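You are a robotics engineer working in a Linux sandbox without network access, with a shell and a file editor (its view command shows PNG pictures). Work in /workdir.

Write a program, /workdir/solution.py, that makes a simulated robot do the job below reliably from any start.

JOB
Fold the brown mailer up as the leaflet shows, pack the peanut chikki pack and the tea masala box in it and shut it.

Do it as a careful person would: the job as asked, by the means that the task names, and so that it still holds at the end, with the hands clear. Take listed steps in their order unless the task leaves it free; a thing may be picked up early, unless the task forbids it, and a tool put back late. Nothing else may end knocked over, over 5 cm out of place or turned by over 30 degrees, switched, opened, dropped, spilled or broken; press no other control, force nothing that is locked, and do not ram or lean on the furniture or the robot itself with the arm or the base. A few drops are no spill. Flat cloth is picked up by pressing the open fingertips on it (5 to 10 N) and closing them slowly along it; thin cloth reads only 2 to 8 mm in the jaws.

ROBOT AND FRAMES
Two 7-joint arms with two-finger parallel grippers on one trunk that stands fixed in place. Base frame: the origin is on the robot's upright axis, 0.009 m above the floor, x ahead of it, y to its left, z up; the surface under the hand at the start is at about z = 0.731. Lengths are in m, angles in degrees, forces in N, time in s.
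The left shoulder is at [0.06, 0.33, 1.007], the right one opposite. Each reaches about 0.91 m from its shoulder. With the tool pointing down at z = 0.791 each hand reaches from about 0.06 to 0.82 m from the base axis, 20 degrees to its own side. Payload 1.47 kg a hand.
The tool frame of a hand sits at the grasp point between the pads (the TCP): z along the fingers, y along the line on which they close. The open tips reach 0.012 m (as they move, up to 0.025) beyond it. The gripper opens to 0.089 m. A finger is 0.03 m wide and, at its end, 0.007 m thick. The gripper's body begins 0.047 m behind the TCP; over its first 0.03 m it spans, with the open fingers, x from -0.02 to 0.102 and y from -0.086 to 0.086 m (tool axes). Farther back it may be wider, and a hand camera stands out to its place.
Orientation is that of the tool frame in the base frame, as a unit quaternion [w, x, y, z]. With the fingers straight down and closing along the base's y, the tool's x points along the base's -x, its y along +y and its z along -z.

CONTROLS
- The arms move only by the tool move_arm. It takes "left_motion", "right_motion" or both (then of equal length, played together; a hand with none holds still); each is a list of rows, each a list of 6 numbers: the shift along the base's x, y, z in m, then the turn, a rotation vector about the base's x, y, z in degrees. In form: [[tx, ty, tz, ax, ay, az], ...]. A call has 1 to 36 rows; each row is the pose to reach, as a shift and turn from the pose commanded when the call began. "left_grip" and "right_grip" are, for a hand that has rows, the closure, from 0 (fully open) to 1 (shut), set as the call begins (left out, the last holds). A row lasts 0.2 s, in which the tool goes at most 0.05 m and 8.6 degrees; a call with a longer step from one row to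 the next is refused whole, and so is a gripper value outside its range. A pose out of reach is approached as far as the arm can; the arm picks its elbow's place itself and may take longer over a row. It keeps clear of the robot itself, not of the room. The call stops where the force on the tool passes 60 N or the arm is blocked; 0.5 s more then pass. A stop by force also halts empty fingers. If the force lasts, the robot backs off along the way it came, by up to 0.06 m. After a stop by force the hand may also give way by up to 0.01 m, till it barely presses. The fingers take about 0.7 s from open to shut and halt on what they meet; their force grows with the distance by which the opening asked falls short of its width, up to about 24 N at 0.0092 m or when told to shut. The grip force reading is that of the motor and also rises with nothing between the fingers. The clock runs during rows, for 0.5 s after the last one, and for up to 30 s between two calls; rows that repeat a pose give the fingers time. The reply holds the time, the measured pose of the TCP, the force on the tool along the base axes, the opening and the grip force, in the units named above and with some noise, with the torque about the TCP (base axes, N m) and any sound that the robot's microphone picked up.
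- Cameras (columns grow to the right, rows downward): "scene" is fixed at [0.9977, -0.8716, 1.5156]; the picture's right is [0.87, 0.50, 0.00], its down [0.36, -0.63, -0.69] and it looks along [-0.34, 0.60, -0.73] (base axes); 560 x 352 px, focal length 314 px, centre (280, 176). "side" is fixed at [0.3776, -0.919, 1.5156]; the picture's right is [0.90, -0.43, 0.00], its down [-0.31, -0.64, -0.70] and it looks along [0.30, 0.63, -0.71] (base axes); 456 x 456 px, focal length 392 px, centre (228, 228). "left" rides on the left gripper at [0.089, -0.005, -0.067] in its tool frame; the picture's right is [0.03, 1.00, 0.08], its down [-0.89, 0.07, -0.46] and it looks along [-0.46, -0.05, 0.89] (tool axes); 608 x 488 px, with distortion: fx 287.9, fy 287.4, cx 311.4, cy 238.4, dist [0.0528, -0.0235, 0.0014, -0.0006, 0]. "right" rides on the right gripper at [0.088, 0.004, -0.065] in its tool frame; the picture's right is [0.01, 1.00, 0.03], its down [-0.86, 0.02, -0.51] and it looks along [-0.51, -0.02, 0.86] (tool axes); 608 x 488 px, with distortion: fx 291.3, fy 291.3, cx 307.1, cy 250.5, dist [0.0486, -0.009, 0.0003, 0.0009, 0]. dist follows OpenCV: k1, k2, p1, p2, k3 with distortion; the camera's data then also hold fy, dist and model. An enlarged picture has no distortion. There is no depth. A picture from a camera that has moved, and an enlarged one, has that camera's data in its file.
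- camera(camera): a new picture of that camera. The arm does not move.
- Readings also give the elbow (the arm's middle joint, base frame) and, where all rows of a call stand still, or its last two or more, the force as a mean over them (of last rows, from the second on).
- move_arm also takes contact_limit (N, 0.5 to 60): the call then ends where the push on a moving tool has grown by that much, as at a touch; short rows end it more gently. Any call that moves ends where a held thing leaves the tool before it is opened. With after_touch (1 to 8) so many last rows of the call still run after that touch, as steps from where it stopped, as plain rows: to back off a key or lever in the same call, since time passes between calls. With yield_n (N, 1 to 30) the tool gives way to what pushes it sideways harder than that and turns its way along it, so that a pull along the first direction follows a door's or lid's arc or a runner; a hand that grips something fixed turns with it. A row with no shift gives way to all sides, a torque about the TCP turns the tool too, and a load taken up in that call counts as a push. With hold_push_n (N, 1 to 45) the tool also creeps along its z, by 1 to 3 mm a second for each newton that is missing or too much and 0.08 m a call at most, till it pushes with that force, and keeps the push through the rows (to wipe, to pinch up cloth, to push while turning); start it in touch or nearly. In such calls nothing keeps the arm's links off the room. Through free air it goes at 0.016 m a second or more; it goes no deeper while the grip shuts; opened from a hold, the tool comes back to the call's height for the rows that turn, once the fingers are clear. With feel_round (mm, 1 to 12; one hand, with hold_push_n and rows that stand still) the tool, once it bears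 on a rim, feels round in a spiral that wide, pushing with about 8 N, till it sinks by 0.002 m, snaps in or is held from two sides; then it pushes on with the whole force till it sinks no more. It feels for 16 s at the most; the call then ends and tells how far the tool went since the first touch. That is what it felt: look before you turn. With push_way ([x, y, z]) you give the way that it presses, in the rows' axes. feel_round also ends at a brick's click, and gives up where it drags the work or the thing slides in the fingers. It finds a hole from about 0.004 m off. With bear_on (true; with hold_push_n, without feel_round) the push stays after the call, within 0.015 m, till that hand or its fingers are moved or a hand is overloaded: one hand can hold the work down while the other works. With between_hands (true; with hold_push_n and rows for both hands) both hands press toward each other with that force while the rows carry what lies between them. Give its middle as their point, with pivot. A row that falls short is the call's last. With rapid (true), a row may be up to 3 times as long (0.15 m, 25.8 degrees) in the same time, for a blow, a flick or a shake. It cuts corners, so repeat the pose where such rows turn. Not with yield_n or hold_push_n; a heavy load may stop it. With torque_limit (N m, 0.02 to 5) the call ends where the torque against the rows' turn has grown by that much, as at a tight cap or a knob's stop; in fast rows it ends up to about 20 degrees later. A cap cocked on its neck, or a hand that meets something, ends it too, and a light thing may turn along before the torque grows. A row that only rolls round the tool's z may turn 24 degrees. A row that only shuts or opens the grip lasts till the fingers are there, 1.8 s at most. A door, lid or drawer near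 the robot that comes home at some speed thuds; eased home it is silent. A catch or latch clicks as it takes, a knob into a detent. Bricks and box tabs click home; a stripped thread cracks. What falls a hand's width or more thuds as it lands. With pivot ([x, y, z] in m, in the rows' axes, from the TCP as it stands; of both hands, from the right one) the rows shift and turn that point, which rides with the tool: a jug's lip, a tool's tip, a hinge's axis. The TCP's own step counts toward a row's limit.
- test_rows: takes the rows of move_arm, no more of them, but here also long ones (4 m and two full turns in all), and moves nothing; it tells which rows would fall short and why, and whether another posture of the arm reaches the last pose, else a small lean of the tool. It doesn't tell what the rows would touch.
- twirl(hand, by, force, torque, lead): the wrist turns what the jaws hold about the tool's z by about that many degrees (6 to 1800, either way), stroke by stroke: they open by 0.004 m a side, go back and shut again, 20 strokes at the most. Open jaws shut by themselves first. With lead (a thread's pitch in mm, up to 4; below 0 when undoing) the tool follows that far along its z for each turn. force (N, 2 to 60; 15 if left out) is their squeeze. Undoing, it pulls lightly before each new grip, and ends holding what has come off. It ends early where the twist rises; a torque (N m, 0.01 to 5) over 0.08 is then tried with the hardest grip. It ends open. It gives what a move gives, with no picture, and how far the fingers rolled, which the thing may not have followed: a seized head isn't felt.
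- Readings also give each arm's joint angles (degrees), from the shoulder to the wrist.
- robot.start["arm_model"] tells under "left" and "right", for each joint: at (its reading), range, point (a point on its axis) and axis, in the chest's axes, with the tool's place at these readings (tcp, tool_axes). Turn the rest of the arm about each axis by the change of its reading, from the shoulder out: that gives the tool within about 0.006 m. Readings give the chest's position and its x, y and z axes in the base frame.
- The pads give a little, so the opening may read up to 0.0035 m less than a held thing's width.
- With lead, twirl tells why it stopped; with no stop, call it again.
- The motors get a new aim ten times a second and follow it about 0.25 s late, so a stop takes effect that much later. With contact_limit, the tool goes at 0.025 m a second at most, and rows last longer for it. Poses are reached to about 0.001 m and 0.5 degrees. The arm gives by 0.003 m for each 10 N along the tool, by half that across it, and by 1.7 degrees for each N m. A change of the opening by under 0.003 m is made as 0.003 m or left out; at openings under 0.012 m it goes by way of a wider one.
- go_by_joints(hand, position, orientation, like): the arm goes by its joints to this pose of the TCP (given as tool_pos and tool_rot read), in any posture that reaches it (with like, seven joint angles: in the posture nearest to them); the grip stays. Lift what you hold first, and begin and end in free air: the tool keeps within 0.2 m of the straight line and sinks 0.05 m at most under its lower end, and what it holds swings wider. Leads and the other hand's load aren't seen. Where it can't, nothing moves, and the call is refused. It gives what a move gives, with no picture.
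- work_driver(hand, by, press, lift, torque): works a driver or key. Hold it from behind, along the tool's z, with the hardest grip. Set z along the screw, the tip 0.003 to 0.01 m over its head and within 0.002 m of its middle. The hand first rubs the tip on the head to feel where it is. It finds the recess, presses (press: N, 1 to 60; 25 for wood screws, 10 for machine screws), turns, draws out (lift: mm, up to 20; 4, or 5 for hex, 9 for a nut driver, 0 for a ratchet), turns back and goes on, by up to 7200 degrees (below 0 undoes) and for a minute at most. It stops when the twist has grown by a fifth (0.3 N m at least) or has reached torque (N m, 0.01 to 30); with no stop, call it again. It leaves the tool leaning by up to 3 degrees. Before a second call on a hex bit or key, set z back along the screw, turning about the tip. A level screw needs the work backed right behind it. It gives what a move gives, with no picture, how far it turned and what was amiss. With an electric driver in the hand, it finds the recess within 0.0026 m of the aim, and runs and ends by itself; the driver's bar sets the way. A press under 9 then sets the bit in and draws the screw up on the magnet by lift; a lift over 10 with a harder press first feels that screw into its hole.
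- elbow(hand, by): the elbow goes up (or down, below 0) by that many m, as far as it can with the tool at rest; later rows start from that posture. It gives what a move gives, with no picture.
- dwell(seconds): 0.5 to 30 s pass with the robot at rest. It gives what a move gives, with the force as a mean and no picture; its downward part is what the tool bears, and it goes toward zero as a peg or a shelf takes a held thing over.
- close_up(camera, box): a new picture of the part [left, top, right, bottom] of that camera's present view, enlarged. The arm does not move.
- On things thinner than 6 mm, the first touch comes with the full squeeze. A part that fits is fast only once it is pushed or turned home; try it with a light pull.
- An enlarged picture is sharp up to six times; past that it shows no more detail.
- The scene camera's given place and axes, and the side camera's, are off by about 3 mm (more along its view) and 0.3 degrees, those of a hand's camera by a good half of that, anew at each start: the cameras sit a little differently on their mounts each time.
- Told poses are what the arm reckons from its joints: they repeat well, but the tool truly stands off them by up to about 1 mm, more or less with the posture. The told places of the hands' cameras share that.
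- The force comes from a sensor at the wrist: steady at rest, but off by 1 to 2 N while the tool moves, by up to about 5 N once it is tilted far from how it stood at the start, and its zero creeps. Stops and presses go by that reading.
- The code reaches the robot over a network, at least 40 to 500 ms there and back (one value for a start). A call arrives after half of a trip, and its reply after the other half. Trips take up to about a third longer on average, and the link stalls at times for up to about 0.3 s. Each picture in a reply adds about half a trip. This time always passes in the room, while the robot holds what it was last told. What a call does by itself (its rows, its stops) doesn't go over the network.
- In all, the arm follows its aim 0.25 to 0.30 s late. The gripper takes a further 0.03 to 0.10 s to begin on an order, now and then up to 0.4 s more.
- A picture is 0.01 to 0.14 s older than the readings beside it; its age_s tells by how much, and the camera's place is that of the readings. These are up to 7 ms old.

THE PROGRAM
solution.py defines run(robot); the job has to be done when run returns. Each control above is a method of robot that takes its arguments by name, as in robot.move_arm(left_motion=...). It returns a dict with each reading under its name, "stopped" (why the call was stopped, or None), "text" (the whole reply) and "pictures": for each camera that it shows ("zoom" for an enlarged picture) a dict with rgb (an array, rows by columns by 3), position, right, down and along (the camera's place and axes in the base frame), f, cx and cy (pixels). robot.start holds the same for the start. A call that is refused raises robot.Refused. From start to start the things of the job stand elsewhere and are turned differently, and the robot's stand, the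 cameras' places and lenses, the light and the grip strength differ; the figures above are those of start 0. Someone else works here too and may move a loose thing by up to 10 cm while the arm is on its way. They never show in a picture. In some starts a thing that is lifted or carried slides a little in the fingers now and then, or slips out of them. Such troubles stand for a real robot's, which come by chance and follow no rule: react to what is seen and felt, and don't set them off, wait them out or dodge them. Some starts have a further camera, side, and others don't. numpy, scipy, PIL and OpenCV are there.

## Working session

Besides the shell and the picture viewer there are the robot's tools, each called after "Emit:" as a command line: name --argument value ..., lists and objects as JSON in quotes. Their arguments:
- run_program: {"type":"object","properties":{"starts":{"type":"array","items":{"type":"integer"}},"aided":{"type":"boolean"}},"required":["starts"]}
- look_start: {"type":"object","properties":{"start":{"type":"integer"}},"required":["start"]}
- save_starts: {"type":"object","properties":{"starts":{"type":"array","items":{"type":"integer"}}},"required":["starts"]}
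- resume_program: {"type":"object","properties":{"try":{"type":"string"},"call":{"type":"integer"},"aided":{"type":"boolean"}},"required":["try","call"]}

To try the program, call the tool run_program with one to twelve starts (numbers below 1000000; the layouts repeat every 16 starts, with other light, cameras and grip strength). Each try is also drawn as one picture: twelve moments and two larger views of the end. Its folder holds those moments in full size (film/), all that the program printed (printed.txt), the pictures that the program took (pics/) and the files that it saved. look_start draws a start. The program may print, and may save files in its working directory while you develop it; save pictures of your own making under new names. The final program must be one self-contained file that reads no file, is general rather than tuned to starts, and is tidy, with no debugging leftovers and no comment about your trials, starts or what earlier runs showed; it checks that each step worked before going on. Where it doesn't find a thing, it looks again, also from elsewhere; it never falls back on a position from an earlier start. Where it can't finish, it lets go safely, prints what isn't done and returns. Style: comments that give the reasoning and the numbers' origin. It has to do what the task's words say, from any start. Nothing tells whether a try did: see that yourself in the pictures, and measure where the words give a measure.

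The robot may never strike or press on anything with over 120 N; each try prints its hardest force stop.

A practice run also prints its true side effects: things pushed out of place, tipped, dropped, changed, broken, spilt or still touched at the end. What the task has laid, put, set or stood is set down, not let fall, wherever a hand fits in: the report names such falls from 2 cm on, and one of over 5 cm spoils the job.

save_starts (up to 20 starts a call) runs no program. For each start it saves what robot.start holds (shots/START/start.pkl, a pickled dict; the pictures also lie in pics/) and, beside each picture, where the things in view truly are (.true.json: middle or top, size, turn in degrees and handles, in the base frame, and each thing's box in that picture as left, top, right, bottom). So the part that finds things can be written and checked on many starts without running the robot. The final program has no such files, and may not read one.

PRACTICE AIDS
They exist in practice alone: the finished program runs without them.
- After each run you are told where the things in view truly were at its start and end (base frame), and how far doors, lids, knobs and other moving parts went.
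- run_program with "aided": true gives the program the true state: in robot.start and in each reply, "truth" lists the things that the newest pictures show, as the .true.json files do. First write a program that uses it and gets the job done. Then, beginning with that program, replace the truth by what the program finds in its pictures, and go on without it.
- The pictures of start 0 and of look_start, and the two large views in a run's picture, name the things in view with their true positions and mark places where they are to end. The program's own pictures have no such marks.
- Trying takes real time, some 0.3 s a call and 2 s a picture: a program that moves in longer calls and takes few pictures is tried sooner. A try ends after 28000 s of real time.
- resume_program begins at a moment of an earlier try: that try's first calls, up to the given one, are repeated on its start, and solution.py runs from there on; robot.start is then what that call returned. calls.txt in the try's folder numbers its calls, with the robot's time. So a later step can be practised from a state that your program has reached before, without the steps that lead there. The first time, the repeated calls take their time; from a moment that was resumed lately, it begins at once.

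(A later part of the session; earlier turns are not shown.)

```bash
cd /workdir && sed -n '420,900p' solution.py
```

```text
                        gap / 2, -miss if miss > 1 else least)
            if least < -30:
                break
        return least

    def posture(self, poses, staying=False):
        """(room, joints) of the posture at the first pose from which the others are best followed.
        The wrist cannot roll right round, so both ways round and several elbow swings are tried, small ones first."""
        first, rows = self.to_base(poses[0]), in_rows([poses[0], *poses], 50)
        reach = first[0] - self.arm.shoulder
        inward = -self.side * np.degrees(np.arctan2(reach[1], reach[0]))
        postures = []
        for swing in (0, 35, -35, 70, -70):
            for roll in (-110, 0, 110):
                joints, miss = self.arm.solve(first, np.array([inward - swing, 0, swing, 110, 0, 80, roll]))
                if miss < 1:
                    room = self.room(joints, rows, staying)
                    postures.append((room - 0.1 * abs(swing), room, joints.tolist()))
            if postures and max(postures)[0] > 15:
                break
        if not postures:
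            raise Failed(f"the work is out of the {self.name} hand's reach")
        return max(postures)[1:]

    def reaches(self, poses):
        return self.posture([(STANDBY, upright(poses[0][1])), *poses])[0] >= 0

    def swing_to(self, pose, then=(), staying=False):
        """Go to a pose high over the table by the joints, in a posture that suits the poses to come."""
        position, rotation = self.to_base(pose)
        goal = dict(hand=self.name, position=(position / 1000).tolist(), like=self.posture([pose, *then], staying)[1],
                    orientation=np.roll(Rotation.from_matrix(rotation).as_quat(), 1).tolist())
        try:
            self.reply = self.robot.go_by_joints(**goal)
        except self.robot.Refused:  # too wide a swing: travel first and change posture there
            self.go((pose[0], self.aim[1]))
            self.reply = self.robot.go_by_joints(**goal)
        self.target = position, rotation
        if self.reply['stopped']:
            self.target = self.measured()
            raise Failed(f'the {self.name} arm was stopped')

    def enter(self, way_in, work=(), grip=0.0, staying=False):
        """From standby along `way_in`, in a posture that also suits the poses of the `work` to come.
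        The last leg feels its way; brushing a flap takes under 8 N."""
        self.swing_to((STANDBY, upright(way_in[0][1])), [*way_in, *work], staying)
        self.busy = True
        self.go(*way_in[:-1], grip=grip, settle=2)
        self.zero = self.reading('ft_force')
        if self.go(way_in[-1], settle=2, touch=8):
            raise Failed(f'something is in the way of the {self.name} hand')

    def leave(self, *way_out):
        """Along `way_out` to standby."""
        self.load = None
        self.go(*way_out, (STANDBY, upright((way_out[-1] if way_out else self.aim)[1])))
        self.busy = False

    def back_out(self):
        """Let go from any state: set down what is carried, ease off, open, and draw back along the fingers."""
        if self.carrying:
            self.shift(-120 * W, touch=4)
        if self.load is not None:
            self.let_up()
            self.shift(2 * W)
        self.carrying = False
        self.go(self.aim, grip=self.opening + 10, settle=2)
        position, rotation = moved(self.aim, -55 * self.aim[1][:, 2])
        self.leave((position, rotation), (np.r_[position[:2], STANDBY[2] + 40], rotation))


def let_go(hand):
    """Get both hands clear; one that holds the mailer goes last."""
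    for each in sorted((hand, hand.other), key=lambda each: each.load is not None):
        for _ in range(3):
            if each.busy:
                with suppress(Failed, hand.robot.Refused):
                    each.back_out()


# ---------------------------------------------------------------- seeing

LOOKOUT = 330.0  # height of a hand that looks: over the open lid and over bottles on the table


class View:
    """A picture from a hand's camera, or an enlarged part of a `wide` one, in colours relative to the table's grey."""

    def __init__(self, hand, picture, wide=None):
        self.hand, self.wide, self.masks = hand, wide, {}
        self.position = np.array(picture['position']) * 1000
        self.told_axes = np.array([picture['right'], picture['down'], picture['along']]).T
        self.lens = np.array([[picture['f'], 0, picture['cx'] - 0.5],
                              [0, picture.get('fy', picture['f']), picture['cy'] - 0.5], [0, 0, 1]])
        # The 4 keeps the logarithm calm in dark places, and leaves 0 where undistorting has no data.
        rgb = cv2.undistort(picture['rgb'].astype(np.float32) + 4, self.lens, np.array(picture.get('dist', [0.0] * 5)))
        self.shape = rgb.shape[:2]
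        hidden = (rgb.min(axis=2) < 3) | self.silhouette(hand.parts()[:4] + hand.other.parts())
        self.hidden = cv2.dilate(hidden.astype(np.uint8), np.ones((9, 9)), borderValue=1) > 0
        smooth = np.maximum(cv2.GaussianBlur(rgb, (0, 0), 0.8), 1)
        grey = self.grey_from(wide, smooth) if wide else self.table_grey(smooth)
        self.rgb, self.logs = rgb / grey, np.log(smooth / grey)

    def table_grey(self, image):
        """The table is the least warm of the large things round the mailer."""
        around = self.project(self.hand.mailer.origin + grid(np.arange(-60, 260, 10), np.arange(-560, 570, 10), 0))
        around = around[~self.at(self.hidden, around)]
        colours = self.at(image, around) if len(around) else image.reshape(-1, 3)
        warmth = np.log(colours) @ WARM
        return np.median(colours[np.abs(warmth - np.sort(warmth)[len(warmth) // 5]) < 0.12], axis=0)

    def grey_from(self, wide, image):
        """An enlarged picture has its own brightness and cast; the same spots in both pictures tell the difference."""
        pixels = grid(np.arange(20, self.shape[1], 30), np.arange(20, self.shape[0], 30), 0)[:, :2]
        spots = np.array([self.on_plane(pixel, MIDDLE[2]) for pixel in pixels])
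        return np.median(self.at(image, pixels) / np.exp(wide.at(wide.logs, wide.project(spots))), axis=0)

    def closer(self, thing):
        """An enlarged view of the thing."""
        pixels, size = self.project(np.vstack(thing.parts())), np.array(self.shape[::-1])
        half = size / 2 * np.clip(((np.ptp(pixels, axis=0) + 40) / size).max(), 0.25, 1)
        middle = np.clip((pixels.min(axis=0) + pixels.max(axis=0)) / 2, half, size - half)
        box = np.r_[middle - half, middle + half].astype(int).tolist()
        return View(self.hand, self.hand.robot.close_up(camera=self.hand.name, box=box)['pictures']['zoom'], self)

    def eye(self):
        """The camera's true place and axes, as far as they are known."""
        shift, twist, reckoning = self.hand.mount.reshape(3, 3)
        axes = self.told_axes @ turn(twist, 1)
        return self.position + axes @ shift + reckoning, axes

    def project(self, points):
        place, axes = self.eye()
        local = (points - place) @ axes @ self.lens.T
        return local[..., :2] / np.maximum(local[..., 2:], 10)

    def on_plane(self, pixel, z):
        place, axes = self.eye()
        ray = axes @ np.linalg.solve(self.lens, (*pixel, 1))
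        return place + ray * (z - place[2]) / min(ray[2], -0.05)

    def at(self, image, pixels):
        columns, rows = np.moveaxis(np.clip(np.rint(pixels), 0, np.array(self.shape[::-1]) - 1).astype(int), -1, 0)
        return image[rows, columns]

    def silhouette(self, parts):
        mask = np.zeros(self.shape, np.uint8)
        for part in parts:
            if ((part - self.position) @ self.told_axes[:, 2]).max() > 10:
                cv2.fillConvexPoly(mask, cv2.convexHull((self.project(part) * 8).astype(np.int32)), 1, shift=3)
        return mask > 0

    def drawn(self, thing):
        """Where the thing should show."""
        return self.silhouette(thing.parts()) & ~self.hidden

    def coloured(self, thing):
        """The patches that have the thing's colour, with its print filled in, numbered from 1."""
        key = thing, thing.threshold
        if key not in self.masks:
            mask = (self.logs @ thing.tint > thing.threshold).astype(np.uint8)
            mask = cv2.morphologyEx(mask, cv2.MORPH_CLOSE, np.ones((3, 3))) & ~self.hidden
            rims = cv2.findContours(mask, cv2.RETR_EXTERNAL, cv2.CHAIN_APPROX_SIMPLE)[0]
            self.masks[key] = np.zeros(self.shape, np.uint8)
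            for number, rim in enumerate((rim for rim in rims if cv2.contourArea(rim) > 80), 1):
                cv2.drawContours(self.masks[key], [rim], 0, number, -1)
        return self.masks[key]

    def middle(self, mask, z):
        """The point at height z under the middle of a patch."""
        moments = cv2.moments(mask.astype(np.uint8), True)
        return self.on_plane(np.array([moments['m10'], moments['m01']]) / max(moments['m00'], 1), z)

    def overlap(self, thing, seen):
        drawn = self.drawn(thing)
        return np.count_nonzero(drawn & seen) / max(np.count_nonzero(drawn | seen), 1)

    def outline(self, thing, reach):
        """Points every 3 px along the outline that the thing should have, and the picture's edge within `reach` px.
        Gives each point's two corners and share between them, its outward normal, the edge, and how far off it is."""
        parts, rows, first = thing.parts(), [], 0
        for part in parts:
            pixels = self.project(part)
            hull = cv2.convexHull(pixels.astype(np.float32), returnPoints=False).ravel()
            for a, b in zip(hull, np.roll(hull, -1)):
                along = pixels[b] - pixels[a]
                length = np.linalg.norm(along)
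                rows += [(first + a, first + b, share, *(pixels[a] + share * along), *(along[::-1] * (1, -1) / length))
                         for share in np.arange(2, length - 1, 3) / length]
            first += len(part)
        rows = np.reshape(rows, (-1, 7))
        across = rows[:, None, 3:5] + rows[:, None, 5:] * np.array([-3, 2, 4])[:, None]
        outermost = (self.at(self.silhouette(parts), across) == (True, False, False)).all(axis=1)
        rows = rows[outermost & ~self.at(self.hidden, across).any(axis=1)]
        points, normals = rows[:, 3:5], rows[:, 5:]

        # First the nearest step from the thing's colour to another, then the middle of its slope.
        steps = np.arange(-reach - 1, reach + 2)
        inside = self.at(self.coloured(thing), points[:, None] + normals[:, None] * steps[:, None]) > 0
        distance = np.where(inside[:, :-1] & ~inside[:, 1:], np.abs(steps[1:] - 0.5), np.inf)
        off = steps[1:][distance.argmin(axis=1)] - 0.5
        near = np.arange(-3, 3.1, 0.5)
        samples = points[:, None] + normals[:, None] * (off[:, None] + near)[..., None]
        slope = np.maximum(-np.diff(map_coordinates(self.rgb @ thing.tint, samples.T[::-1], order=1).T), 1e-6) ** 2
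        off += slope @ (near[1:] - 0.25) / slope.sum(axis=1)
        edges = points + normals * off[:, None]
        off[np.isinf(distance.min(axis=1)) | self.at(self.hidden, edges + 2 * normals)] = np.inf
        return rows[:, :2].astype(int), rows[:, 2:3], normals, edges, off

    def bears_out(self, thing, share=0.7):
        """Whether that share of the thing's outline has an edge within 2 px; a right fit has 0.8 of it or more."""
        off = self.outline(thing, 3)[4]
        return np.sum(np.abs(off) < 2) > share * max(len(off), 30)


def fit(thing, views, unknowns, reaches):
    """Move the unknowns, each given as (store, key, how far it may be off), till the thing's outline lies on the
    pictures' edges. Each round seeks edges within so many px; far ones count less, as they may be others'."""
    prior, slack = np.array([(store[key], slack) for store, key, slack in unknowns]).T

    def misses(change, outlines, reach):
        for (store, key, _), value in zip(unknowns, prior + slack * change):
            store[key] = value
        corners, all_misses = np.vstack(thing.parts()), [change]
        for view, (ends, share, normals, edges, off) in zip(views, outlines):
            points = view.project(corners[ends[:, 0]] * (1 - share) + corners[ends[:, 1]] * share)
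            miss = ((points - edges) * normals).sum(axis=1)[np.isfinite(off)]
            all_misses.append(miss / np.sqrt(1 + (3 * miss / reach) ** 2))
        return np.concatenate(all_misses)

    best = np.zeros(len(unknowns))
    for pixels in reaches:
        found = [view.outline(thing, pixels) for view in views]
        best = least_squares(misses, best, args=(found, pixels), max_nfev=5).x
        misses(best, found, pixels)


def placing(thing, mm=10, degrees=5):
    return [(thing.origin, 0, mm), (thing.origin, 1, mm), (vars(thing), 'yaw', degrees)]


def find(thing, view, z, least, **choices):
    """Lay the thing, with each mix of the `choices`, on each patch of its colour in the work area, and keep
    the best match. If that shares no more than the part `least` of its area, the thing stays as it was."""
    best, state = least, dict(vars(thing))
    for choice in product(*choices.values()):
        vars(thing).update(zip(choices, choice))
        patches = view.coloured(thing)
        for number in range(1, int(patches.max()) + 1):
            seen = patches == number
            thing.origin = place = view.middle(seen, z)
            if 430 < place[0] < 950 and abs(place[1]) < 580 and view.overlap(thing, seen) > 0.1:
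                for _ in range(3):
                    thing.origin = thing.origin + place - view.middle(view.drawn(thing), z)
                if view.overlap(thing, seen) > best:
                    best, state = view.overlap(thing, seen), dict(vars(thing))
    vars(thing).update(state)
    return best > least


def look(hand, at, camera, aside):
    """A view of the place `at`, from `aside` mm off toward the heading `camera`, between open fingers."""
    if not hand.other.busy and np.linalg.norm((hand.other.aim[0] - STANDBY)[:2]) > 60:
        hand.other.go((np.r_[STANDBY[:2], LOOKOUT], hand.other.aim[1]))
    position = at + hand.mirror @ heading(camera) * aside + LOOKOUT * W
    reach = (position - hand.arm.shoulder) * (1, 1, 0)
    position -= reach * max(1 - 610 / np.linalg.norm(reach), 0)  # as far as an upright hand gets at that height
    hand.swing_to((hand.local(position), tool(camera - hand.side * hand.mailer.yaw)))
    if hand.opening < WIDEST - 2:
        hand.go(hand.aim, grip=WIDEST)
    return View(hand, hand.robot.camera(camera=hand.name)['pictures'][hand.name])


def find_blank(hands):
    """Find the flat blank: first in the middle of the table, then to the sides and farther back."""
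    mailer = hands[0].mailer
    for offset, hand in product(((50, 0, 0), (50, 200, 0), (150, 100, 0)), hands):
        mailer.origin, mailer.yaw = np.array(MIDDLE), 0.0
        view = look(hand, mailer.origin + hand.mirror @ offset, 115, 150)
        if find(mailer, view, MIDDLE[2], 0.65, yaw=range(-180, 180, 10)):
            fit(mailer, [view], [*placing(mailer, 30, 10), (mailer.origin, 2, 15)], (24, 16, 10, 6, 3))
            if view.bears_out(mailer):
                return
    raise Failed('the flat mailer was not found')


def find_table_edge(mailer, views):
    """The table's front edge is the line at its height across which the colour changes most in all the views."""
    covered = [view.hidden | (cv2.dilate(view.drawn(mailer).astype(np.uint8), np.ones((7, 7))) > 0) for view in views]
    pairs = grid((-3, 3), np.arange(-400, 401, 10), 0).reshape(-1, 2, 3)

    def contrast(line):
        (point, angle), steps = line, []
        for view, mask in zip(views, covered):
            pixels = view.project(point + pairs @ turn(W, angle).T)
            colours = view.at(view.logs, pixels[~view.at(mask, pixels).any(axis=1)])
            steps.extend(np.linalg.norm(colours[:, 0] - colours[:, 1], axis=1))
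        return np.minimum(steps, 0.3).sum() / max(len(steps), 100)  # capped, so that black things count no more

    edge = max(product(mailer.origin + grid(np.arange(-260, -40, 3), 0, 0), range(-25, 26)), key=contrast)
    if contrast(edge) < 0.12:  # half the step from table to floor
        raise Failed("the table's edge was not found")
    mailer.table_edge, mailer.outward = edge[0], -heading(edge[1])


def survey(hands):
    """Measure where the blank lies. Views from three sides also tell each camera's errors, since those of its mount
    turn with the hand and those of its arm do not. A touch gives the height, which pictures from above tell poorly."""
    mailer, toucher = hands[0].mailer, hands[1]
    find_blank(hands)
    views = [look(hand, mailer.origin + mailer.axes @ (60, 0, 0), camera, 130).closer(mailer)
             for hand in hands for camera in (-170, 10, 115)]
    slacks = 0.5, 0.5, 0.8, 0.05, 0.05, 0.05, 0.3, 0.3  # a third of the rated errors, as nearby edges err alike
    mounts = [(hand.mount, k, slack) for hand in hands for k, slack in enumerate(slacks)]
    fit(mailer, views, [*placing(mailer), (mailer.origin, 2, 10)], (12, 8))
    fit(mailer, views, placing(mailer) + mounts, (8, 5))
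    if not all(view.bears_out(mailer) for view in views):
        for hand in hands:
            hand.mount[:] = 0
        raise Failed('the views of the mailer do not agree')
    way_in = [tip_on((0, 30, CARD + w), tool(90)) for w in (97, 30, 6)]
    toucher.enter(way_in)
    if not (toucher.shift(-14 * W, step=1, touch=3) and toucher.bear(4 * W, within=4)):
        raise Failed('the mailer was not felt')
    mailer.origin[2] += toucher.position[2] - tip_z(0) - CARD
    toucher.leave(way_in[0])
    fit(mailer, views, placing(mailer) + mounts, (5, 3, 3))
    find_table_edge(mailer, [view.wide for view in views])
    see_mailer(toucher)


def see_mailer(hand, doubtful=()):
    """Measure anew where the mailer stands and how far its creases are folded. The `doubtful` ones may have
    stayed anywhere short of their angle; where the view cannot tell, they keep it."""
    mailer = hand.mailer
    origin, yaw, folds = mailer.origin, mailer.yaw, mailer.folds
    for camera, aside in ((115, 160), (70, 160), (150, 200)):
        view = look(hand, origin + 20 * U, camera, aside)
        for shifted in (False, True):
            mailer.origin, mailer.folds = origin.copy(), dict(folds)
            if shifted:
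                find(mailer, view, origin[2], 0.5, yaw=yaw + np.arange(-40, 41, 5))
            for name in doubtful:
                scores = {}
                for angle in np.arange(folds[name] + 30, -7, -6):
                    mailer.folds[name] = angle
                    scores[angle] = view.overlap(mailer, view.coloured(mailer) > 0) - 1e-4 * abs(angle - folds[name])
                mailer.folds[name] = max(scores, key=scores.get)
            unknowns = placing(mailer) + [(mailer.folds, name, 2) for name in folds if mailer.raised(name)]
            fit(mailer, [view], unknowns, (12, 8, 5, 3, 3))
            if view.bears_out(mailer):
                fit(mailer, [view.closer(mailer)], unknowns, (5, 3))
                return
            mailer.origin, mailer.yaw, mailer.folds = origin, yaw, folds
    raise Failed('the mailer does not look as it should')


def hand_beside(hand, point):
    """The hand on whose side of the mailer a point lies."""
    return hand if hand.local(point)[1] > 0 else hand.other


def see_pack(hand, pack):
    """Find the pack, lying flat or on its edge: at its last known place, else round the mailer and in it."""
    mailer = hand.mailer
    offsets = (40, 290, 0), (170, 170, 0), (-90, 140, 0), (0, 10, 0)
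    places = [mailer.origin + each.mirror @ offset for offset in offsets for each in (hand, hand.other)]
    for place in places if pack.origin is None else [pack.origin, *places]:
        for _ in range(3):
            view = look(hand_beside(hand, place), place, -120, 25)
            if not find(pack, view, mailer.origin[2], 0.5, yaw=range(0, 180, 15), threshold=pack.thresholds,
                        size=np.array(PACK)[[[0, 1, 2], [0, 2, 1]]]):
                break
            unknowns = placing(pack) + [(pack.size, k, slack) for k, slack in enumerate((10, 5, 0.5))]
            fit(pack, [view], unknowns, (8, 5, 3))
            # Its sides are too dark to tell from the table, so it is measured only from nearly above.
            if np.linalg.norm(pack.origin - place) < 50:
                view = view.closer(pack)
                fit(pack, [view], unknowns, (10, 5, 3))
                if view.bears_out(pack, 0.6) and np.allclose(np.sort(pack.size), np.sort(PACK), rtol=0.3):
                    return
            place = pack.origin
    pack.origin = None
    raise Failed(f'the {pack.name} was not found')


# ---------------------------------------------------------------- trying and checking

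def persist(hand, action, *arguments, tries=3):
    """Do the action; after a failure get the hands clear and begin it again."""
    for _ in range(tries - 1):
        try:
            return action(*arguments)
        except (Failed, hand.robot.Refused) as trouble:
            print(f'Trying again: {trouble}.')
            let_go(hand)
    return action(*arguments)


def fold(hand, stroke, rest, within, loose=()):
    """Do a stroke till the mailer shows that it worked. `rest` holds the angles to which its creases spring back;
    the first has to be met `within` so many degrees. `loose` packs may have come into the way of a failed one."""
    mailer, rest = hand.mailer, {hand.own(name): float(angle) for name, angle in rest.items()}
    crease_name = next(iter(rest))
    for _ in range(4):
        trouble = None
        try:
            stroke(hand)
        except (Failed, hand.robot.Refused) as failure:
            trouble = failure
            let_go(hand)
        mailer.folds.update(rest)
        see_mailer(hand, rest)
        if not trouble and abs(mailer.folds[crease_name] - rest[crease_name]) < within:
            return
        print(f'Trying the {crease_name} again: {trouble or "it is not folded as it should be"}.')
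        for pack in loose:
            clear_away(hand, pack)
    raise Failed(f'the {crease_name} could not be folded')


# ---------------------------------------------------------------- holding the mailer

def check_hold(hand, pose):
    """The free hand sees that the mailer was not moved while this one went to `pose`."""
    if not hand.other.busy:
        see_mailer(hand.other)
    if np.linalg.norm(hand.position - pose[0]) > 18:
        raise Failed('the mailer is not held at the right place')


@contextmanager
def pressing(hand, spot, grip, height=CARD, opening=0, approach=(0, 0, 94), force=38):
    """The hand presses the mailer onto the table at `spot`, with one fingertip if it is open. Folding pushes
    with up to 10 N, so card that slides at 0.3 needs 38 N; the arm must not give by over 21 mm for it."""
    above = tip_on((*spot, height + 3), grip, opening, [1] if opening else [-1, 1])
    way_in = [moved(above, approach), above]
    hand.enter(way_in, grip=opening, staying=True)
    if not (hand.bear(3 * W, within=12) and hand.bear(min(force, 21 / hand.give()[2, 2]) * W, within=6)):
        raise Failed('the mailer could not be held down')
    check_hold(hand, way_in[1])
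    yield
    hand.let_up()
    hand.leave(*way_in[::-1])


def on_the_ears(walls, part):
    """Pose and opening with a fingertip on each ear's cut corner, the walls so much of the way to upright."""
    lean = np.maximum(walls - 55, 7) + part * ((90.5, 88) - walls)  # of the 64 mm from a wall's crease to that corner
    u, w = (-1, 1) * (54 - 64 * sin(lean)), 64 * cos(lean) - 1.5
    opening = np.hypot(u[1] - u[0], w[1] - w[0]) - 6
    slope = np.degrees(np.arctan2(w[1] - w[0], u[1] - u[0]))
    return tips_at((u.mean(), 84, w.mean()), tool(90, slope), opening), opening


@contextmanager
def holding_ears(hand):
    """Front and back wall spring back to 60 degrees, where their ears stand too high for the side wall. The other
    hand presses its side's ears down, which draws both walls upright, and this hand pinches its own ears there.
    It leans on them with its palm, close to the front wall: a push through the fingers would draw the walls on past
    upright, and their rims would get under the side wall's ridge."""
    helper, walls = hand.other, np.array([hand.mailer.folds['front wall'], hand.mailer.folds['back wall']])
    pose, opening = on_the_ears(walls, 0)
    above = [moved(pose, (-50, 0, 90)), moved(pose, (0, 0, 15))]
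    helper.enter(above, grip=opening)
    for part in np.linspace(0, 1, 6):
        pose, opening = on_the_ears(walls, part)
        helper.go(pose, grip=opening, step=6)
        if helper.force[2] > 10:  # the walls' creases take half of that
            raise Failed('something lies on the ears')
    way_in = [tips_at((u, 89.5, w), tool(0, 35), CARD) for u, w in ((-52, 140), (-7, 86), (8, 31), (8, 20))]
    hand.enter(way_in, grip=24, staying=True)
    if not hand.bear(3 * W, within=10):
        raise Failed('the ears were not felt')
    hand.pinch(hand.aim)
    helper.leave(moved(pose, (-3, 0, 30)), above[0])
    hand.bear(30 * W, within=6)
    hand.mailer.folds.update({'front wall': 85.0, 'back wall': 85.0})
    see_mailer(helper, ('front wall', 'back wall'))
    if min(hand.mailer.folds['front wall'], hand.mailer.folds['back wall']) < 76:
        raise Failed('the walls did not come upright')
```

```bash
cd /workdir && sed -n '900,1456p' solution.py
```

```text
        raise Failed('the walls did not come upright')
    yield
    hand.let_up()
    hand.go(hand.aim, grip=24)
    hand.leave(*way_in[::-1])


@contextmanager
def holding_box(hand):
    """The hand pinches the front wall, so that the light box neither turns nor tips while its lid is worked on."""
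    pinch = tips_at((-54.5, 36, 48), tool(90, 0, 47), CARD)
    way_in = [moved(pinch, (-25, 80, 90)), moved(pinch, (0, 35, 35)), pinch]
    hand.enter(way_in, grip=24, staying=True)
    hand.pinch(pinch)
    hand.bear(12 * W, within=6)
    check_hold(hand, pinch)
    yield
    hand.let_up()
    hand.go(hand.aim, grip=18)
    hand.leave(*way_in[::-1])


# ---------------------------------------------------------------- the walls
# Each stroke is a list of key angles. The leans that go with them keep the knuckles, the camera and the forearm
# off the table, the standing panels and the other hand.

def crease(hand, poses, **options):
    """Bend a crease past its goal and hold it there: the card takes some seconds to set."""
    hand.go(*poses, **options)
    hand.robot.dwell(seconds=4)


def prise(hand, panel, edge, then, roll=0.0):
    """Bend up a flap that lies too flat for a finger to get under: a fingertip pushes against its free `edge` and
    lifts it by friction to 55 degrees, from where it springs back to 20. The bare tip slips at 0.5 of its push,
    which is therefore chosen so that the crease resists with only 0.3 of it."""
    push, opening = 6.0, 75.0
    grip = turn(U, -5.5) @ tool(0, roll)  # the idle finger stays over the card
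    if hand.mailer.folds[hand.own(panel)] > 14:
        hand.enter([moved(then[0], (0, 30, 50)), moved(then[0], 15 * W)], then, grip=60)
        return

    def edge_at(angle):
        shift, axes = panel_place(panel, {panel: angle})
        return shift + axes @ (*edge, 0.0), axes

    def at(outside, w):
        return tip_on((*edge, w) + outside * V, grip, opening, [-1])

    # The tip has to meet a 3 mm edge, which may overhang the table, so the card's own face gives the height.
    hand.enter([at(-10, w) for w in (70, 35, 6)], then, grip=opening)
    if not hand.bear(3 * W, within=8):
        raise Failed(f'the {hand.own(panel)} was not felt')
    table = hand.position[2] - at(-10, CARD)[0][2]
    hand.go(at(-10, table + 5), at(7, table + 5), at(7, table + 0.2), step=8)
    hand.go(at(4.5, table - 0.8), at(-1, table - 0.8), step=3, settle=2)
    if not hand.bear(push * V, within=7.5):
        raise Failed(f'the edge of the {hand.own(panel)} was not felt')
    give = hand.give()
    start, arc = hand.aim[0] + give @ hand.force, []
    for angle in (2, *range(5, 56, 5)):
        point, axes = edge_at(angle)
        force = push * axes @ (V - 0.3 * min(1, angle / 12) * W)
        arc.append((start + point - edge_at(0)[0] - give @ force, grip))
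    hand.go(*arc, settle=2)
    hand.mailer.origin += min((start - at(0, 0)[0]) @ V, 0) * hand.axes @ V  # as far as the push has slid it
    if np.linalg.norm(hand.force) < 1.2:
        raise Failed(f'the {hand.own(panel)} slipped off the finger')
    hand.shift(35 * V, grip=60, step=15)


def overhang(hand, shift=0.0, twist=0.0):
    """How far the flat front wall stands out over the table's edge where the hand lifts it, after a shift and turn."""
    mailer = hand.mailer
    return (mailer.origin + shift + turn(W, twist) @ hand.axes @ (-117, 32, 0) - mailer.table_edge) @ mailer.outward


def squaring(hand):
    """The small shift and turn that bring the blank, once, toward where both arms reach it alike, and that leave
    its front wall 18 mm over the table's edge: 8 for a fingertip to get under it, and 10 to spare."""
    mailer, shift, twist = hand.mailer, np.zeros(3), 0.0
    if not mailer.squared:
        shift = (MIDDLE - mailer.origin) * (1, 1, 0)
        shift, twist = shift * 18 / max(np.linalg.norm(shift), 18), -np.clip(0.8 * mailer.yaw, -19, 19)
    return shift + max(18 - overhang(hand, shift, twist), 0) * mailer.outward, twist


def square_up(hand):
    """Draw the blank round by the wing in the jaws."""
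    mailer, (position, rotation) = hand.mailer, hand.aim
    shift, twist = squaring(hand)
    turns = [(part * shift @ hand.axes, turn(W, part * hand.side * twist)) for part in np.linspace(0, 1, 12)]
    hand.go(*[(along + round_ @ position, round_ @ rotation) for along, round_ in turns])
    mailer.origin, mailer.yaw, mailer.squared = mailer.origin + shift, mailer.yaw + twist, True


def raise_back_wall(hand):
    """The lid is the back wall's lever: lift it by a wing, then carry it over by the flap, between open fingers.
    The flat ears stop a wall at 135 degrees."""
    def by_the_wing(*walls):
        return [pinching('left lid wing', (176, 106), {'back wall': wall, 'left lid wing': 45}, tool(0, 0, 90))
                for wall in between(*walls)]

    def by_the_flap(wall, v=77):
        shift, axes = panel_place('tuck flap', {'back wall': wall})
        grip = tool(15 - 0.7 * wall, 28 - 0.14 * wall, 52)
        return put(shift + axes @ (232, v, -CARD / 2), grip, (-15.5, -40, tip_z(80) - 24))

    wall = hand.mailer.folds['back wall']
    first, lift = max(wall - 8, 12), by_the_wing(0, 55, 22)
    way_in = [by_the_flap(first, 150), by_the_flap(first)]
    over = [by_the_flap(angle) for angle in between(first, 133)]
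    if wall < 10:
        under = [tip_on((176, v, 2), lift[0][1], 60, [-1]) for v in (140, 116)]
        with pressing(hand.other, (145, 55), tool(0, 30, 10)):
            prise(hand, 'left lid wing', (188, 136), under + lift + over, roll=10)
            hand.go(moved(under[0], (0, 10, 15)), *under, step=15)
            hand.pinch(lift[0], step=5)
        square_up(hand)
    with pressing(hand.other, (-38, 55), tool(90, 38, 18)):
        if hand.busy:
            hand.go(*lift, settle=2)
            hand.go(hand.aim, moved(hand.aim, (0, 45, 0)), *way_in, grip=80)
        else:
            hand.enter(way_in, over, grip=80)
        crease(hand, over)
        hand.leave(*[by_the_flap(angle) for angle in between(133, 55)], by_the_flap(55, 160))


def at_wing(wall, wing, v=112):
    """The pose that pinches the lid's wing from the side while the back wall stands."""
    folds = {'back wall': wall, 'left lid wing': wing}
    return pinching('left lid wing', (178, v), folds, turn(W, -30) @ tool(0, 0, 90))


def flatten_wing(hand):
    """Bend the wing flat again, or it would stand in the side wall's way."""
    way_in = [moved(at_wing(66, 24, 175), 40 * W), at_wing(66, 24, 160), at_wing(66, 24)]
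    bend = [at_wing(*folds) for folds in between((66, 24), (100, 24), (100, -22))]
    way_out = [at_wing(78, 0), at_wing(78, 0, 160), moved(at_wing(78, 15, 180), 40 * W)]
    with pressing(hand.other, (-38, 55), tool(90, 38, 18)):
        hand.enter(way_in, bend + way_out, grip=60)
        hand.pinch(bend[0])
        crease(hand, bend)
        hand.go(at_wing(100, 0), at_wing(89, 0), way_out[0])
        hand.go(way_out[0], grip=50)
        hand.leave(*way_out)


def draw_forward(hand):
    """Draw a blank that has moved away from the table's edge back there, by its raised wing."""
    wall = hand.mailer.folds['back wall']
    way_in = [moved(at_wing(wall, 15, 180), 40 * W), at_wing(wall, 5, 160), at_wing(wall, 5)]
    hand.enter(way_in, grip=50)
    hand.pinch(way_in[-1])
    square_up(hand)
    hand.go(hand.aim, grip=50)
    hand.leave(*way_in[::-1])
    see_mailer(hand)


def raise_front_wall(hand):
    """A leaning finger gets under the wall where it overhangs the table, lifts it and pushes it over."""
    wall, path = hand.mailer.folds['front wall'], []
    if wall < 42:
        path = [tip_on((u, 32, w), tool(90, 25), 60, [-1]) for u, w in ((-126, -9), (-113, -9), (-110.5, 2))]
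        if overhang(hand) < 10:
            draw_forward(hand)
    keys = (22, -107, 25, 0), (60, -105, 15, 12), (135, -104, 6, 15)
    path += [behind('front wall', (u, 32), {'front wall': angle}, tool(90, front, out), 60, [-1])
             for angle, u, front, out in between(*keys) if angle > min(wall - 30, 45)]
    with pressing(hand.other, (27, 35), tool(115, 0, 12)):
        hand.enter([moved(path[0], (-10, 0, 80)), moved(path[0], (-3, 0, 20)), path[0]], path, grip=60)
        crease(hand, path, step=15)
        hand.leave(*path[:-13:-1], moved(path[-12], (-30, 0, 20)), moved(path[-12], (-40, 0, 80)))


def sweep(hand, path, approach):
    """Push a small flap round along `path`, let it spring back against the fingers, and leave the way they came."""
    hand.enter([moved(path[0], approach), path[0]], path)
    crease(hand, path, step=15)
    hand.leave(*path[:-13:-1], moved(path[-12], (0, 25, 0)), moved(path[-12], approach))


def fold_back_ear(hand):
    """The ear lies under the leaning lid: hook its end with the fingers' edge, then push it with their tips."""
    wall = hand.mailer.folds['back wall']

    def grip(round_, lean):
        return turn(V, 90 - wall) @ turn(W, round_) @ tool(0, out=lean)

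    def hooked(ear, v):
        shift, axes = panel_place('left back ear', {'back wall': wall, 'left back ear': ear})
        return put(shift + axes @ (96, v, 0), grip(52, 55), (-15.5, 0, tip_z(0) - 20))

    path = [hooked(ear, v) for ear, v in between((-10, 155), (-10, 139), (45, 137))]
    path += [behind('left back ear', (79, v), {'back wall': wall, 'left back ear': ear}, grip(round_, lean))
             for ear, v, round_, lean in between((55, 122, 52, 52), (95, 120, 60, 40), (160, 127, 80, 45))]
    with pressing(hand.other, (0, 50), tool(90, 3, 12)):
        sweep(hand, path, (-35, 55, 70))


def fold_front_ear(hand):
    wall = hand.mailer.folds['front wall']
    path = [behind('left front ear', (-79, 126), {'front wall': wall, 'left front ear': ear},
                   tool(0, 90 - wall + front, 22)) for ear, front in between((-20, 3), (90, 0), (163, -10))]
    with pressing(hand.other, (0, 50), tool(90, 3, 12)):
        sweep(hand, path, (-35, 30, 70))


def raise_outer_wall(hand):
    """Raise the side wall from under its free end, and begin the two creases along its top."""
    def stroke(*keys):
        return [behind('left inner wall', (0, 163.3 + along),
                       {'left outer wall': outer, 'left wall top': top, 'left inner wall': inner},
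                       tool(0, front, out), 40, [-1])
                for outer, top, inner, along, front, out in between(*keys) if outer > wall - 20]

    wall = hand.mailer.folds[hand.own('left outer wall')]
    under = [tip_on((0, v, w), tool(0, 27, 42), 60, [-1]) for v, w in ((240, 17), (230, 2), (212, 2)) if wall < 25]
    lift = stroke((5, 15, 23, 42, 27, 42), (25, 15, 25, 37, 25, 45), (88, 15, 25, 38, 25, 45), (96, 60, 35, 45, 25, 35))
    back = stroke((96, 60, 35, 45, 25, 35), (35, 20, 15, 45, 25, 45))
    with pressing(hand.other, (0, 50), tool(90, 3, 12)):
        prise(hand, 'left wall top', (0, 223.5), under + lift)
        hand.go(*under, step=15)
        crease(hand, lift, grip=40, step=18)
        hand.leave(*back, moved(back[-1], (0, 60, 50)))


def roll_in(hand):
    """Astride the side wall, one finger stands the outer wall up while the other rolls the inner one over the ears.
    Shutting the jaws draws its tabs over their slots, and a push on the ridge with the palm clicks them home."""
    def astride(opening, out, w, gap=-2.0):
        return put((1, 94.5 + gap, w), tool(0, 35, out), (-13, -opening / 2, tip_z(opening)))

    roll = [astride(50, *key) for key in between((52, 43, 20), (52, 41, 5), (44, 21, 5), (40, 21, -2), (27, 21, -2))]
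    # The hand comes upright as the jaws close, so that the outer tip does not slide down the wall and buckle it.
    keys = between((46, 19, 21), (42, 10, 21), (32, -2, 18), (26, -2, 13), (21, -2, 12), every=9)
    closing, shut = [astride(*key) for key in keys], astride(WALL, 0, 16, 0)
    hand.enter([moved(roll[0], (0, v, 5)) for v in (110, 80)], roll + closing, grip=50)
    hand.go(*roll[:3], step=12)
    hand.go(*roll[3:], step=5)
    for pose, (opening, *_) in zip(closing, keys):
        hand.go(pose, grip=opening, step=6)
    for _ in range(15):  # the tabs rub over the base, so the jaws only creep shut
        hand.go(shut, grip=0, settle=15)
        if hand.opening < WALL + 1:
            press_home(hand)
            break
    hand.go(hand.aim, grip=max(hand.opening + 8, 24), settle=2)
    hand.leave(shut, moved(shut, (-20, 0, 80)))


def press_home(hand):
    """Push the pinched wall's tabs into their slots. The pads stick to the outer wall, so the hand rocks its way
    down. Once the tabs have caught, the jaws can open, and the palm presses the ridge level."""
    for _ in range(5):
        if not hand.bear(26 * W, within=10) or hand.clicks or hand.position[2] < 38.5:  # a level ridge stops it at 37
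            break
        hand.go((hand.aim[0], turn(V, 7) @ hand.aim[1]), hand.aim, settle=2)
    hand.let_up()
    hand.go(hand.aim, grip=WALL + 6, settle=3)
    hand.bear(28 * W, within=12)
    hand.let_up()


def lock_wall(hand, hold):
    """Each hand locks one wall, so the clicks that it has heard are those of that wall's two tabs."""
    with hold:
        for _ in range(4):
            try:
                roll_in(hand)
            except Failed:
                hand.back_out()
            if hand.clicks:
                return
    raise Failed('the tabs did not click')


def lock_first_wall(hand):
    """Held ears can keep the ridge up a little, so it is pressed once more when they are free."""
    lock_wall(hand, holding_ears(hand.other))
    way_in = [tip_on((u, 88, RIDGE + w), tool(90, 10)) for u, w in ((-40, 80), (-8, 25), (-8, 5))]
    hand.enter(way_in)
    if not (hand.bear(3 * W, within=10) and hand.bear(25 * W, within=6)):
        raise Failed('the ridge was not felt')
    hand.let_up()
    hand.leave(*way_in[::-1])


def lock_second_wall(hand):
    lock_wall(hand, pressing(hand.other, (0, 50), tool(90, 3, 12)))


# ---------------------------------------------------------------- the packs

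def holding(pack, point, rotation, lean=15):
    """The pose with the middle of the pack's underside at `point`, turned by `rotation` from along u.
    The hand leans toward its camera, so that in the box both stay clear of the lid."""
    return tips_at(point + rotation @ (lean / 7.5, 0, 6), rotation @ tool(180, lean), pack.size[1])


def camera_end(hand, pack):
    """The heading of the pack's end that the camera goes over: the inward one, away from other things,
    unless the box stands there."""
    end = (hand.side * pack.yaw + 160) % 180 - 160 - hand.side * hand.mailer.yaw
    u, v, _ = hand.local(pack.origin) + 115 * heading(end)
    over_box = hand.mailer.raised('lid') and -80 < u < 90 + 224 * cos(hand.mailer.folds['back wall']) and v < 150
    return end + 180 if over_box and end < -35 else end


def hemmed_in(hand, pack):
    """Whether the box leaves no room for the open jaws."""
    return hand.mailer.raised('lid') and hand.local(pack.origin)[1] < 195


def pick_up(hand, pack, grasp, way):
    hand.enter([moved(grasp, w * W) for w in (150, pack.size[2] + 15, 0)], way, grip=pack.size[1] + 30)
    hand.go(grasp, grip=pack.size[1] - 5, settle=3)
    hand.carrying = hand.opening > pack.size[1] - 4.3
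    if not hand.carrying:
        raise Failed('nothing was between the fingers')


def release(hand, pack):
    hand.carrying = False
    pack.origin = np.r_[hand.measured()[0][:2], pack.origin[2]]
    hand.go(hand.aim, grip=hand.opening + 7, settle=2)
    hand.leave(moved(hand.aim, -90 * hand.aim[1][:, 2]), moved(hand.aim, (-60, 30, 150)))


def slide(hand, pack, way):
    """Draw the pack along with the fingertips on its top, where it cannot be taken by its sides."""
    top = tip_on(hand.local(pack.origin) + pack.size[2] * W, tool(-150, 16))
    hand.enter([moved(top, (-40, 0, 130)), moved(top, 60 * W), moved(top, 15 * W)], [moved(top, way)])
    hand.shift(-25 * W, step=2, touch=2)
    if not hand.bear(6 * W, within=6):
        raise Failed(f'the {pack.name} was not felt')
    hand.shift(way, step=8, settle=2)
    hand.let_up()
    hand.leave(moved(hand.aim, 60 * W), moved(hand.aim, (-40, 0, 130)))
    pack.origin = pack.origin + hand.axes @ way


def bring(hand, pack, spot):
    """Shift the pack to `spot`, just clear of the table. The hand leans toward the robot, to reach farther."""
    place, end = hand.local(pack.origin), camera_end(hand, pack)
    way = (spot - place) * (1, 1, 0)
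    if hemmed_in(hand, pack):
        slide(hand, pack, way)
        return
    grasp = holding(pack, place + 2 * W, turn(W, end + 180), -15 * cos(end + hand.side * hand.mailer.yaw))
    pick_up(hand, pack, grasp, [moved(grasp, way)])
    hand.go(moved(grasp, 5 * W), moved(grasp, way + 5 * W), step=15)
    hand.shift(-5 * W, touch=4)
    release(hand, pack)


def footprint(hand, pack):
    """Points along the pack's long sides, from its middle."""
    return grid(np.linspace(-0.5, 0.5, 5), (-0.5, 0.5), 0) * pack.size @ turn(W, pack.yaw).T @ hand.axes


def in_the_way(hand, points, margin=0):
    """Whether any of the points lies where the blank, or a hand lower than a pack, will come:
    round the blank, outside the wing, and where the hand leans out to get under the side wall."""
    shift, twist = (np.zeros(3), 0) if hand.mailer.squared else squaring(nearer_first((hand, hand.other))[0])
    for part in (0, 0.5, 1):
        u, v, _ = ((points - part * shift @ hand.axes) @ turn(W, part * hand.side * twist)).T
        for u0, u1, v1 in ((-135, 290, 215), (-70, 70, 245), (145, 285, 250), (-65, 45, 330 * part)):
            if np.any((u0 - margin < u) & (u < u1 + margin) & (v < v1 + margin)):
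                return True
    return False


def work_on(hand, pack, next_move, *arguments):
    """Look at the pack and make the next move with it, till there is none left to make."""
    for _ in range(8):
        see_pack(hand, pack)
        hand = hand_beside(hand, pack.origin)
        try:
            if not next_move(hand, pack, *arguments):
                return
        except (Failed, hand.robot.Refused) as trouble:
            print(f'Trying the {pack.name} again: {trouble}.')
            let_go(hand)
        see_mailer(hand)
    raise Failed(f'the {pack.name} could not be brought to its place')


def move_aside(hand, pack):
    """Bring the pack to the nearest free spot that is no nearer the table's front edge than the mailer is."""
    place, rim = hand.local(pack.origin), footprint(hand, pack)
    if not in_the_way(hand, place + rim):
        return False
    spots = [spot for spot in grid(np.arange(-200, 300, 10), np.arange(200, 420, 10), 0)
             if (hand.axes @ spot)[0] > 0 and not in_the_way(hand, spot + rim, 8)]
    bring(hand, pack, min(spots, key=lambda spot: np.linalg.norm(spot - place) + np.linalg.norm(spot)))
    return True


def clear_away(hand, pack):
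    work_on(hand, pack, move_aside)


def move_in(hand, pack, half):
    """One move toward the pack's spot in the left (1) or right (-1) `half` of the box. Against the back wall and
    35 mm off the middle, it leaves room for the other pack, and for flap and wings, which nearly reach the floor."""
    place, length = hand.local(pack.origin), np.ptp(footprint(hand, pack)[:, 0])
    across, beside = 35 * half * hand.side, np.array([0, 285, 20])
    if abs(place[0]) < 54 and abs(place[1]) < 93:
        if place[0] - length / 2 > min(-46, 49 - length) and abs(place[1] - across) < 12:
            return False
        bring(hand, pack, np.array([52.5 - length / 2, across, 0]))
        return True

    end, u = camera_end(hand, pack), 52 - pack.size[0] / 2
    grasp = holding(pack, place, turn(W, end + 180))
    if hemmed_in(hand, pack) or not hand.reaches([moved(grasp, 35 * W), grasp]):
        bring(hand, pack, beside)
        return True

    tilt = turn(U, 9 * np.sign(across))  # lifts the far knuckle over the side wall
    low = [moved(grasp, (0, v, 20)) for v in (0, max(beside[1] - place[1], 0))]
    low += [holding(pack, beside, turn(W, angle)) for angle in between(end + 180, 0)]
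    over = [holding(pack, point, tilt)
            for point in ((u - 25, 170, 25), (u - 25, 150, 85), (u - 12, across, 85), (u, across, 76))]
    down = holding(pack, (u + 1, across, CARD + pack.size[1] / 2 * sin(9) + 0.5), tilt)
    pick_up(hand, pack, grasp, [*low, *over, down])
    hand.go(*low, *over)
    hand.go(moved(down, 12 * W), moved(down, 2 * U), touch=4)
    if hand.position[2] > down[0][2] + 14:  # caught on the rim: lay it on the table and take it anew
        hand.go(*over[::-1], low[-1])
        hand.shift(-22 * W, touch=4)
    release(hand, pack)
    return True


# ---------------------------------------------------------------- the lid

def fold_flap(hand):
    """Pinch the flap from the side and turn it about its crease. It is left springing outward, at about 64 degrees:
    its push against the front wall is what keeps the lid shut."""
    def at(flap, spot=(252, 63)):
        return pinching('tuck flap', spot, {'back wall': 89, 'tuck flap': flap}, tool(180, 0, 90))

    first = hand.mailer.folds['tuck flap']
    bend = [at(flap) for flap in between(first, 112)]
    with holding_box(hand.other):
        # Coming and going by the flap's free edge keeps the level wrist away from tall things beside the work.
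        hand.enter([moved(at(first, (320, 105)), 30 * W), at(first, (285, 85)), bend[0]], bend, grip=70)
        hand.pinch(bend[0])
        crease(hand, bend)
        hand.go(*[at(flap) for flap in between(112, 64)])
        hand.go(hand.aim, grip=30)
        hand.leave(at(64, (262, 88)), moved(at(64, (290, 98)), 70 * W))


def fold_wing(hand):
    """Push the wing round from behind. Where the mailer's side faces away from the robot, the hand comes
    that much more from the front, to stay within the arm's reach."""
    askew = max(-hand.side * hand.mailer.yaw, 0)
    keys = (85, -3, -15 - askew / 2, 0), (90, 3, 30, 0), (89, 0, 90, 20), (86, -4, 148, 52)
    path = [behind('left lid wing', (163, 124), {'back wall': wall, 'lid': lid, 'left lid wing': wing},
                   turn(W, max(round_, askew)) @ tool(90, 0, 62)) for wall, lid, wing, round_ in between(*keys)]
    with holding_box(hand.other):
        sweep(hand, path, (0, 35, 65))


def shut_lid(hand):
    """With one fingertip on the lid and one on the flap, bring the lid down with the flap bent in past the
    front wall's rim. Once the flap is in, one finger presses the lid home."""
    def astride(lid, flap, front, out, opening=38):
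        folds, grip = {'back wall': 88, 'lid': lid, 'tuck flap': flap}, tool(90, front, out)
        shift, flap_axes = panel_place('tuck flap', folds)
        normals = np.array([panel_place('lid', folds)[1][:, 2], flap_axes[:, 2], V])
        from_crease = np.linalg.solve(normals, (-CARD / 2, -CARD / 2 + opening * normals[1] @ grip[:, 1], 0))
        return put(shift + flap_axes @ (221, 0, 0) + from_crease, grip, (12, opening / 2, tip_z(opening)))

    def on_lid(lid):
        shift, axes = panel_place('lid', {'back wall': 88, 'lid': lid})
        return put(shift + axes @ (192, 0, -CARD / 2), tool(90, 30), (12, 27, tip_z(54)))

    keys = (0, 100, -3, 25), (35, 108, 16, 12), (55, 118, 28, 3), (67, 116, 36, 0), (73, 104, 36, 0)
    path = [astride(*key) for key in between(*keys, every=4) if key[0] > min(hand.mailer.folds['lid'] - 5, 70)]
    # Only a side wall's ridge stays free of the lid; the finger comes to it from the front, past the wing.
    with pressing(hand.other, (0, 88.5), tool(0, 0, 45), RIDGE, opening=16, approach=(-35, 35, 80), force=26):
        hand.enter([moved(path[0], (0, 60, 50)), moved(path[0], (8, 0, 35))], path, grip=38)
        if hand.go(moved(path[0], 8 * U), *path, touch=16):  # the creases take about 7 N
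            raise Failed('the lid caught on the rim')
        hand.go(on_lid(75), grip=54)
        crease(hand, [on_lid(84), on_lid(94)], touch=14)
        if hand.position[2] > on_lid(90)[0][2]:
            raise Failed('the lid did not go home')
        hand.leave(moved(hand.aim, (-10, 0, 60)))


# ---------------------------------------------------------------- the job

def nearer_first(hands):
    """The hands, the one first that has less far to reach to its wing of the lid."""
    return sorted(hands, key=lambda hand: np.linalg.norm(hand.local(hand.arm.shoulder) - (176, 136, 0)))


def fold_up(hands, packs):
    for hand in hands:
        hand.shift((LOOKOUT - hand.aim[0][2]) * W)
    persist(hands[0], survey, hands)
    near, far = nearer_first(hands)
    for pack in packs:
        clear_away(near, pack)
    raised = {'left outer wall': 53, 'left wall top': 35, 'left inner wall': 15}
    locked = {'left outer wall': 89.5, 'left wall top': 91, 'left inner wall': 88, 'front wall': 89, 'back wall': 89}
    for hand, stroke, rest, within in (
            (near, raise_back_wall, {'back wall': 62, 'left lid wing': 27}, 14),
            (near, flatten_wing, {'left lid wing': 2, 'back wall': 70}, 12),
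            (near, raise_front_wall, {'front wall': 74}, 14),
            (near, fold_back_ear, {'left back ear': 91, 'back wall': 61}, 16),
            (near, fold_front_ear, {'left front ear': 92, 'front wall': 65}, 16),
            (far, fold_back_ear, {'left back ear': 91}, 16),
            (far, fold_front_ear, {'left front ear': 92}, 16),
            (far, raise_outer_wall, raised, 18),
            (far, lock_first_wall, locked, 8),
            (near, raise_outer_wall, raised, 18),
            (near, lock_second_wall, locked, 8)):
        fold(hand, stroke, rest, within, packs)


def fill(hands, packs):
    """Each hand reaches over to the far half of the box, where its tilt brings it no nearer the other arm."""
    half = -hand_beside(hands[0], packs[0].origin).side
    for pack, its_half in zip(packs, (half, -half)):
        work_on(hands[0], pack, move_in, its_half)


def shut(hands, packs):
    near, far = nearer_first(hands)
    fold(near, fold_flap, {'tuck flap': 64}, 20)
    fold(near, fold_wing, {'left lid wing': 91}, 14)
    fold(far, fold_wing, {'left lid wing': 91}, 14)
    fold(far, shut_lid, {'lid': 89.5, 'tuck flap': 89}, 12)  # the last 10 degrees hardly show; they are felt


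def run(robot):
    mailer = Mailer()
    hands = Hand(robot, mailer, 'left'), Hand(robot, mailer, 'right')
    hands[0].other, hands[1].other = hands[::-1]
    packs = Pack('peanut chikki pack', ORANGE, (1.0, 1.15, 1.3)), Pack('tea masala box', GREEN, (0.1, 0.17))
    stages = [('folding the mailer up', fold_up), ('packing it', fill), ('shutting it', shut)]
    try:
        while stages:
            stages[0][1](hands, packs)
            del stages[0]
    except (Failed, robot.Refused) as trouble:
        print(f'Stopped, as {trouble}. Not done: {", ".join(what for what, _ in stages)}.')
    finally:
        let_go(hands[0])
```

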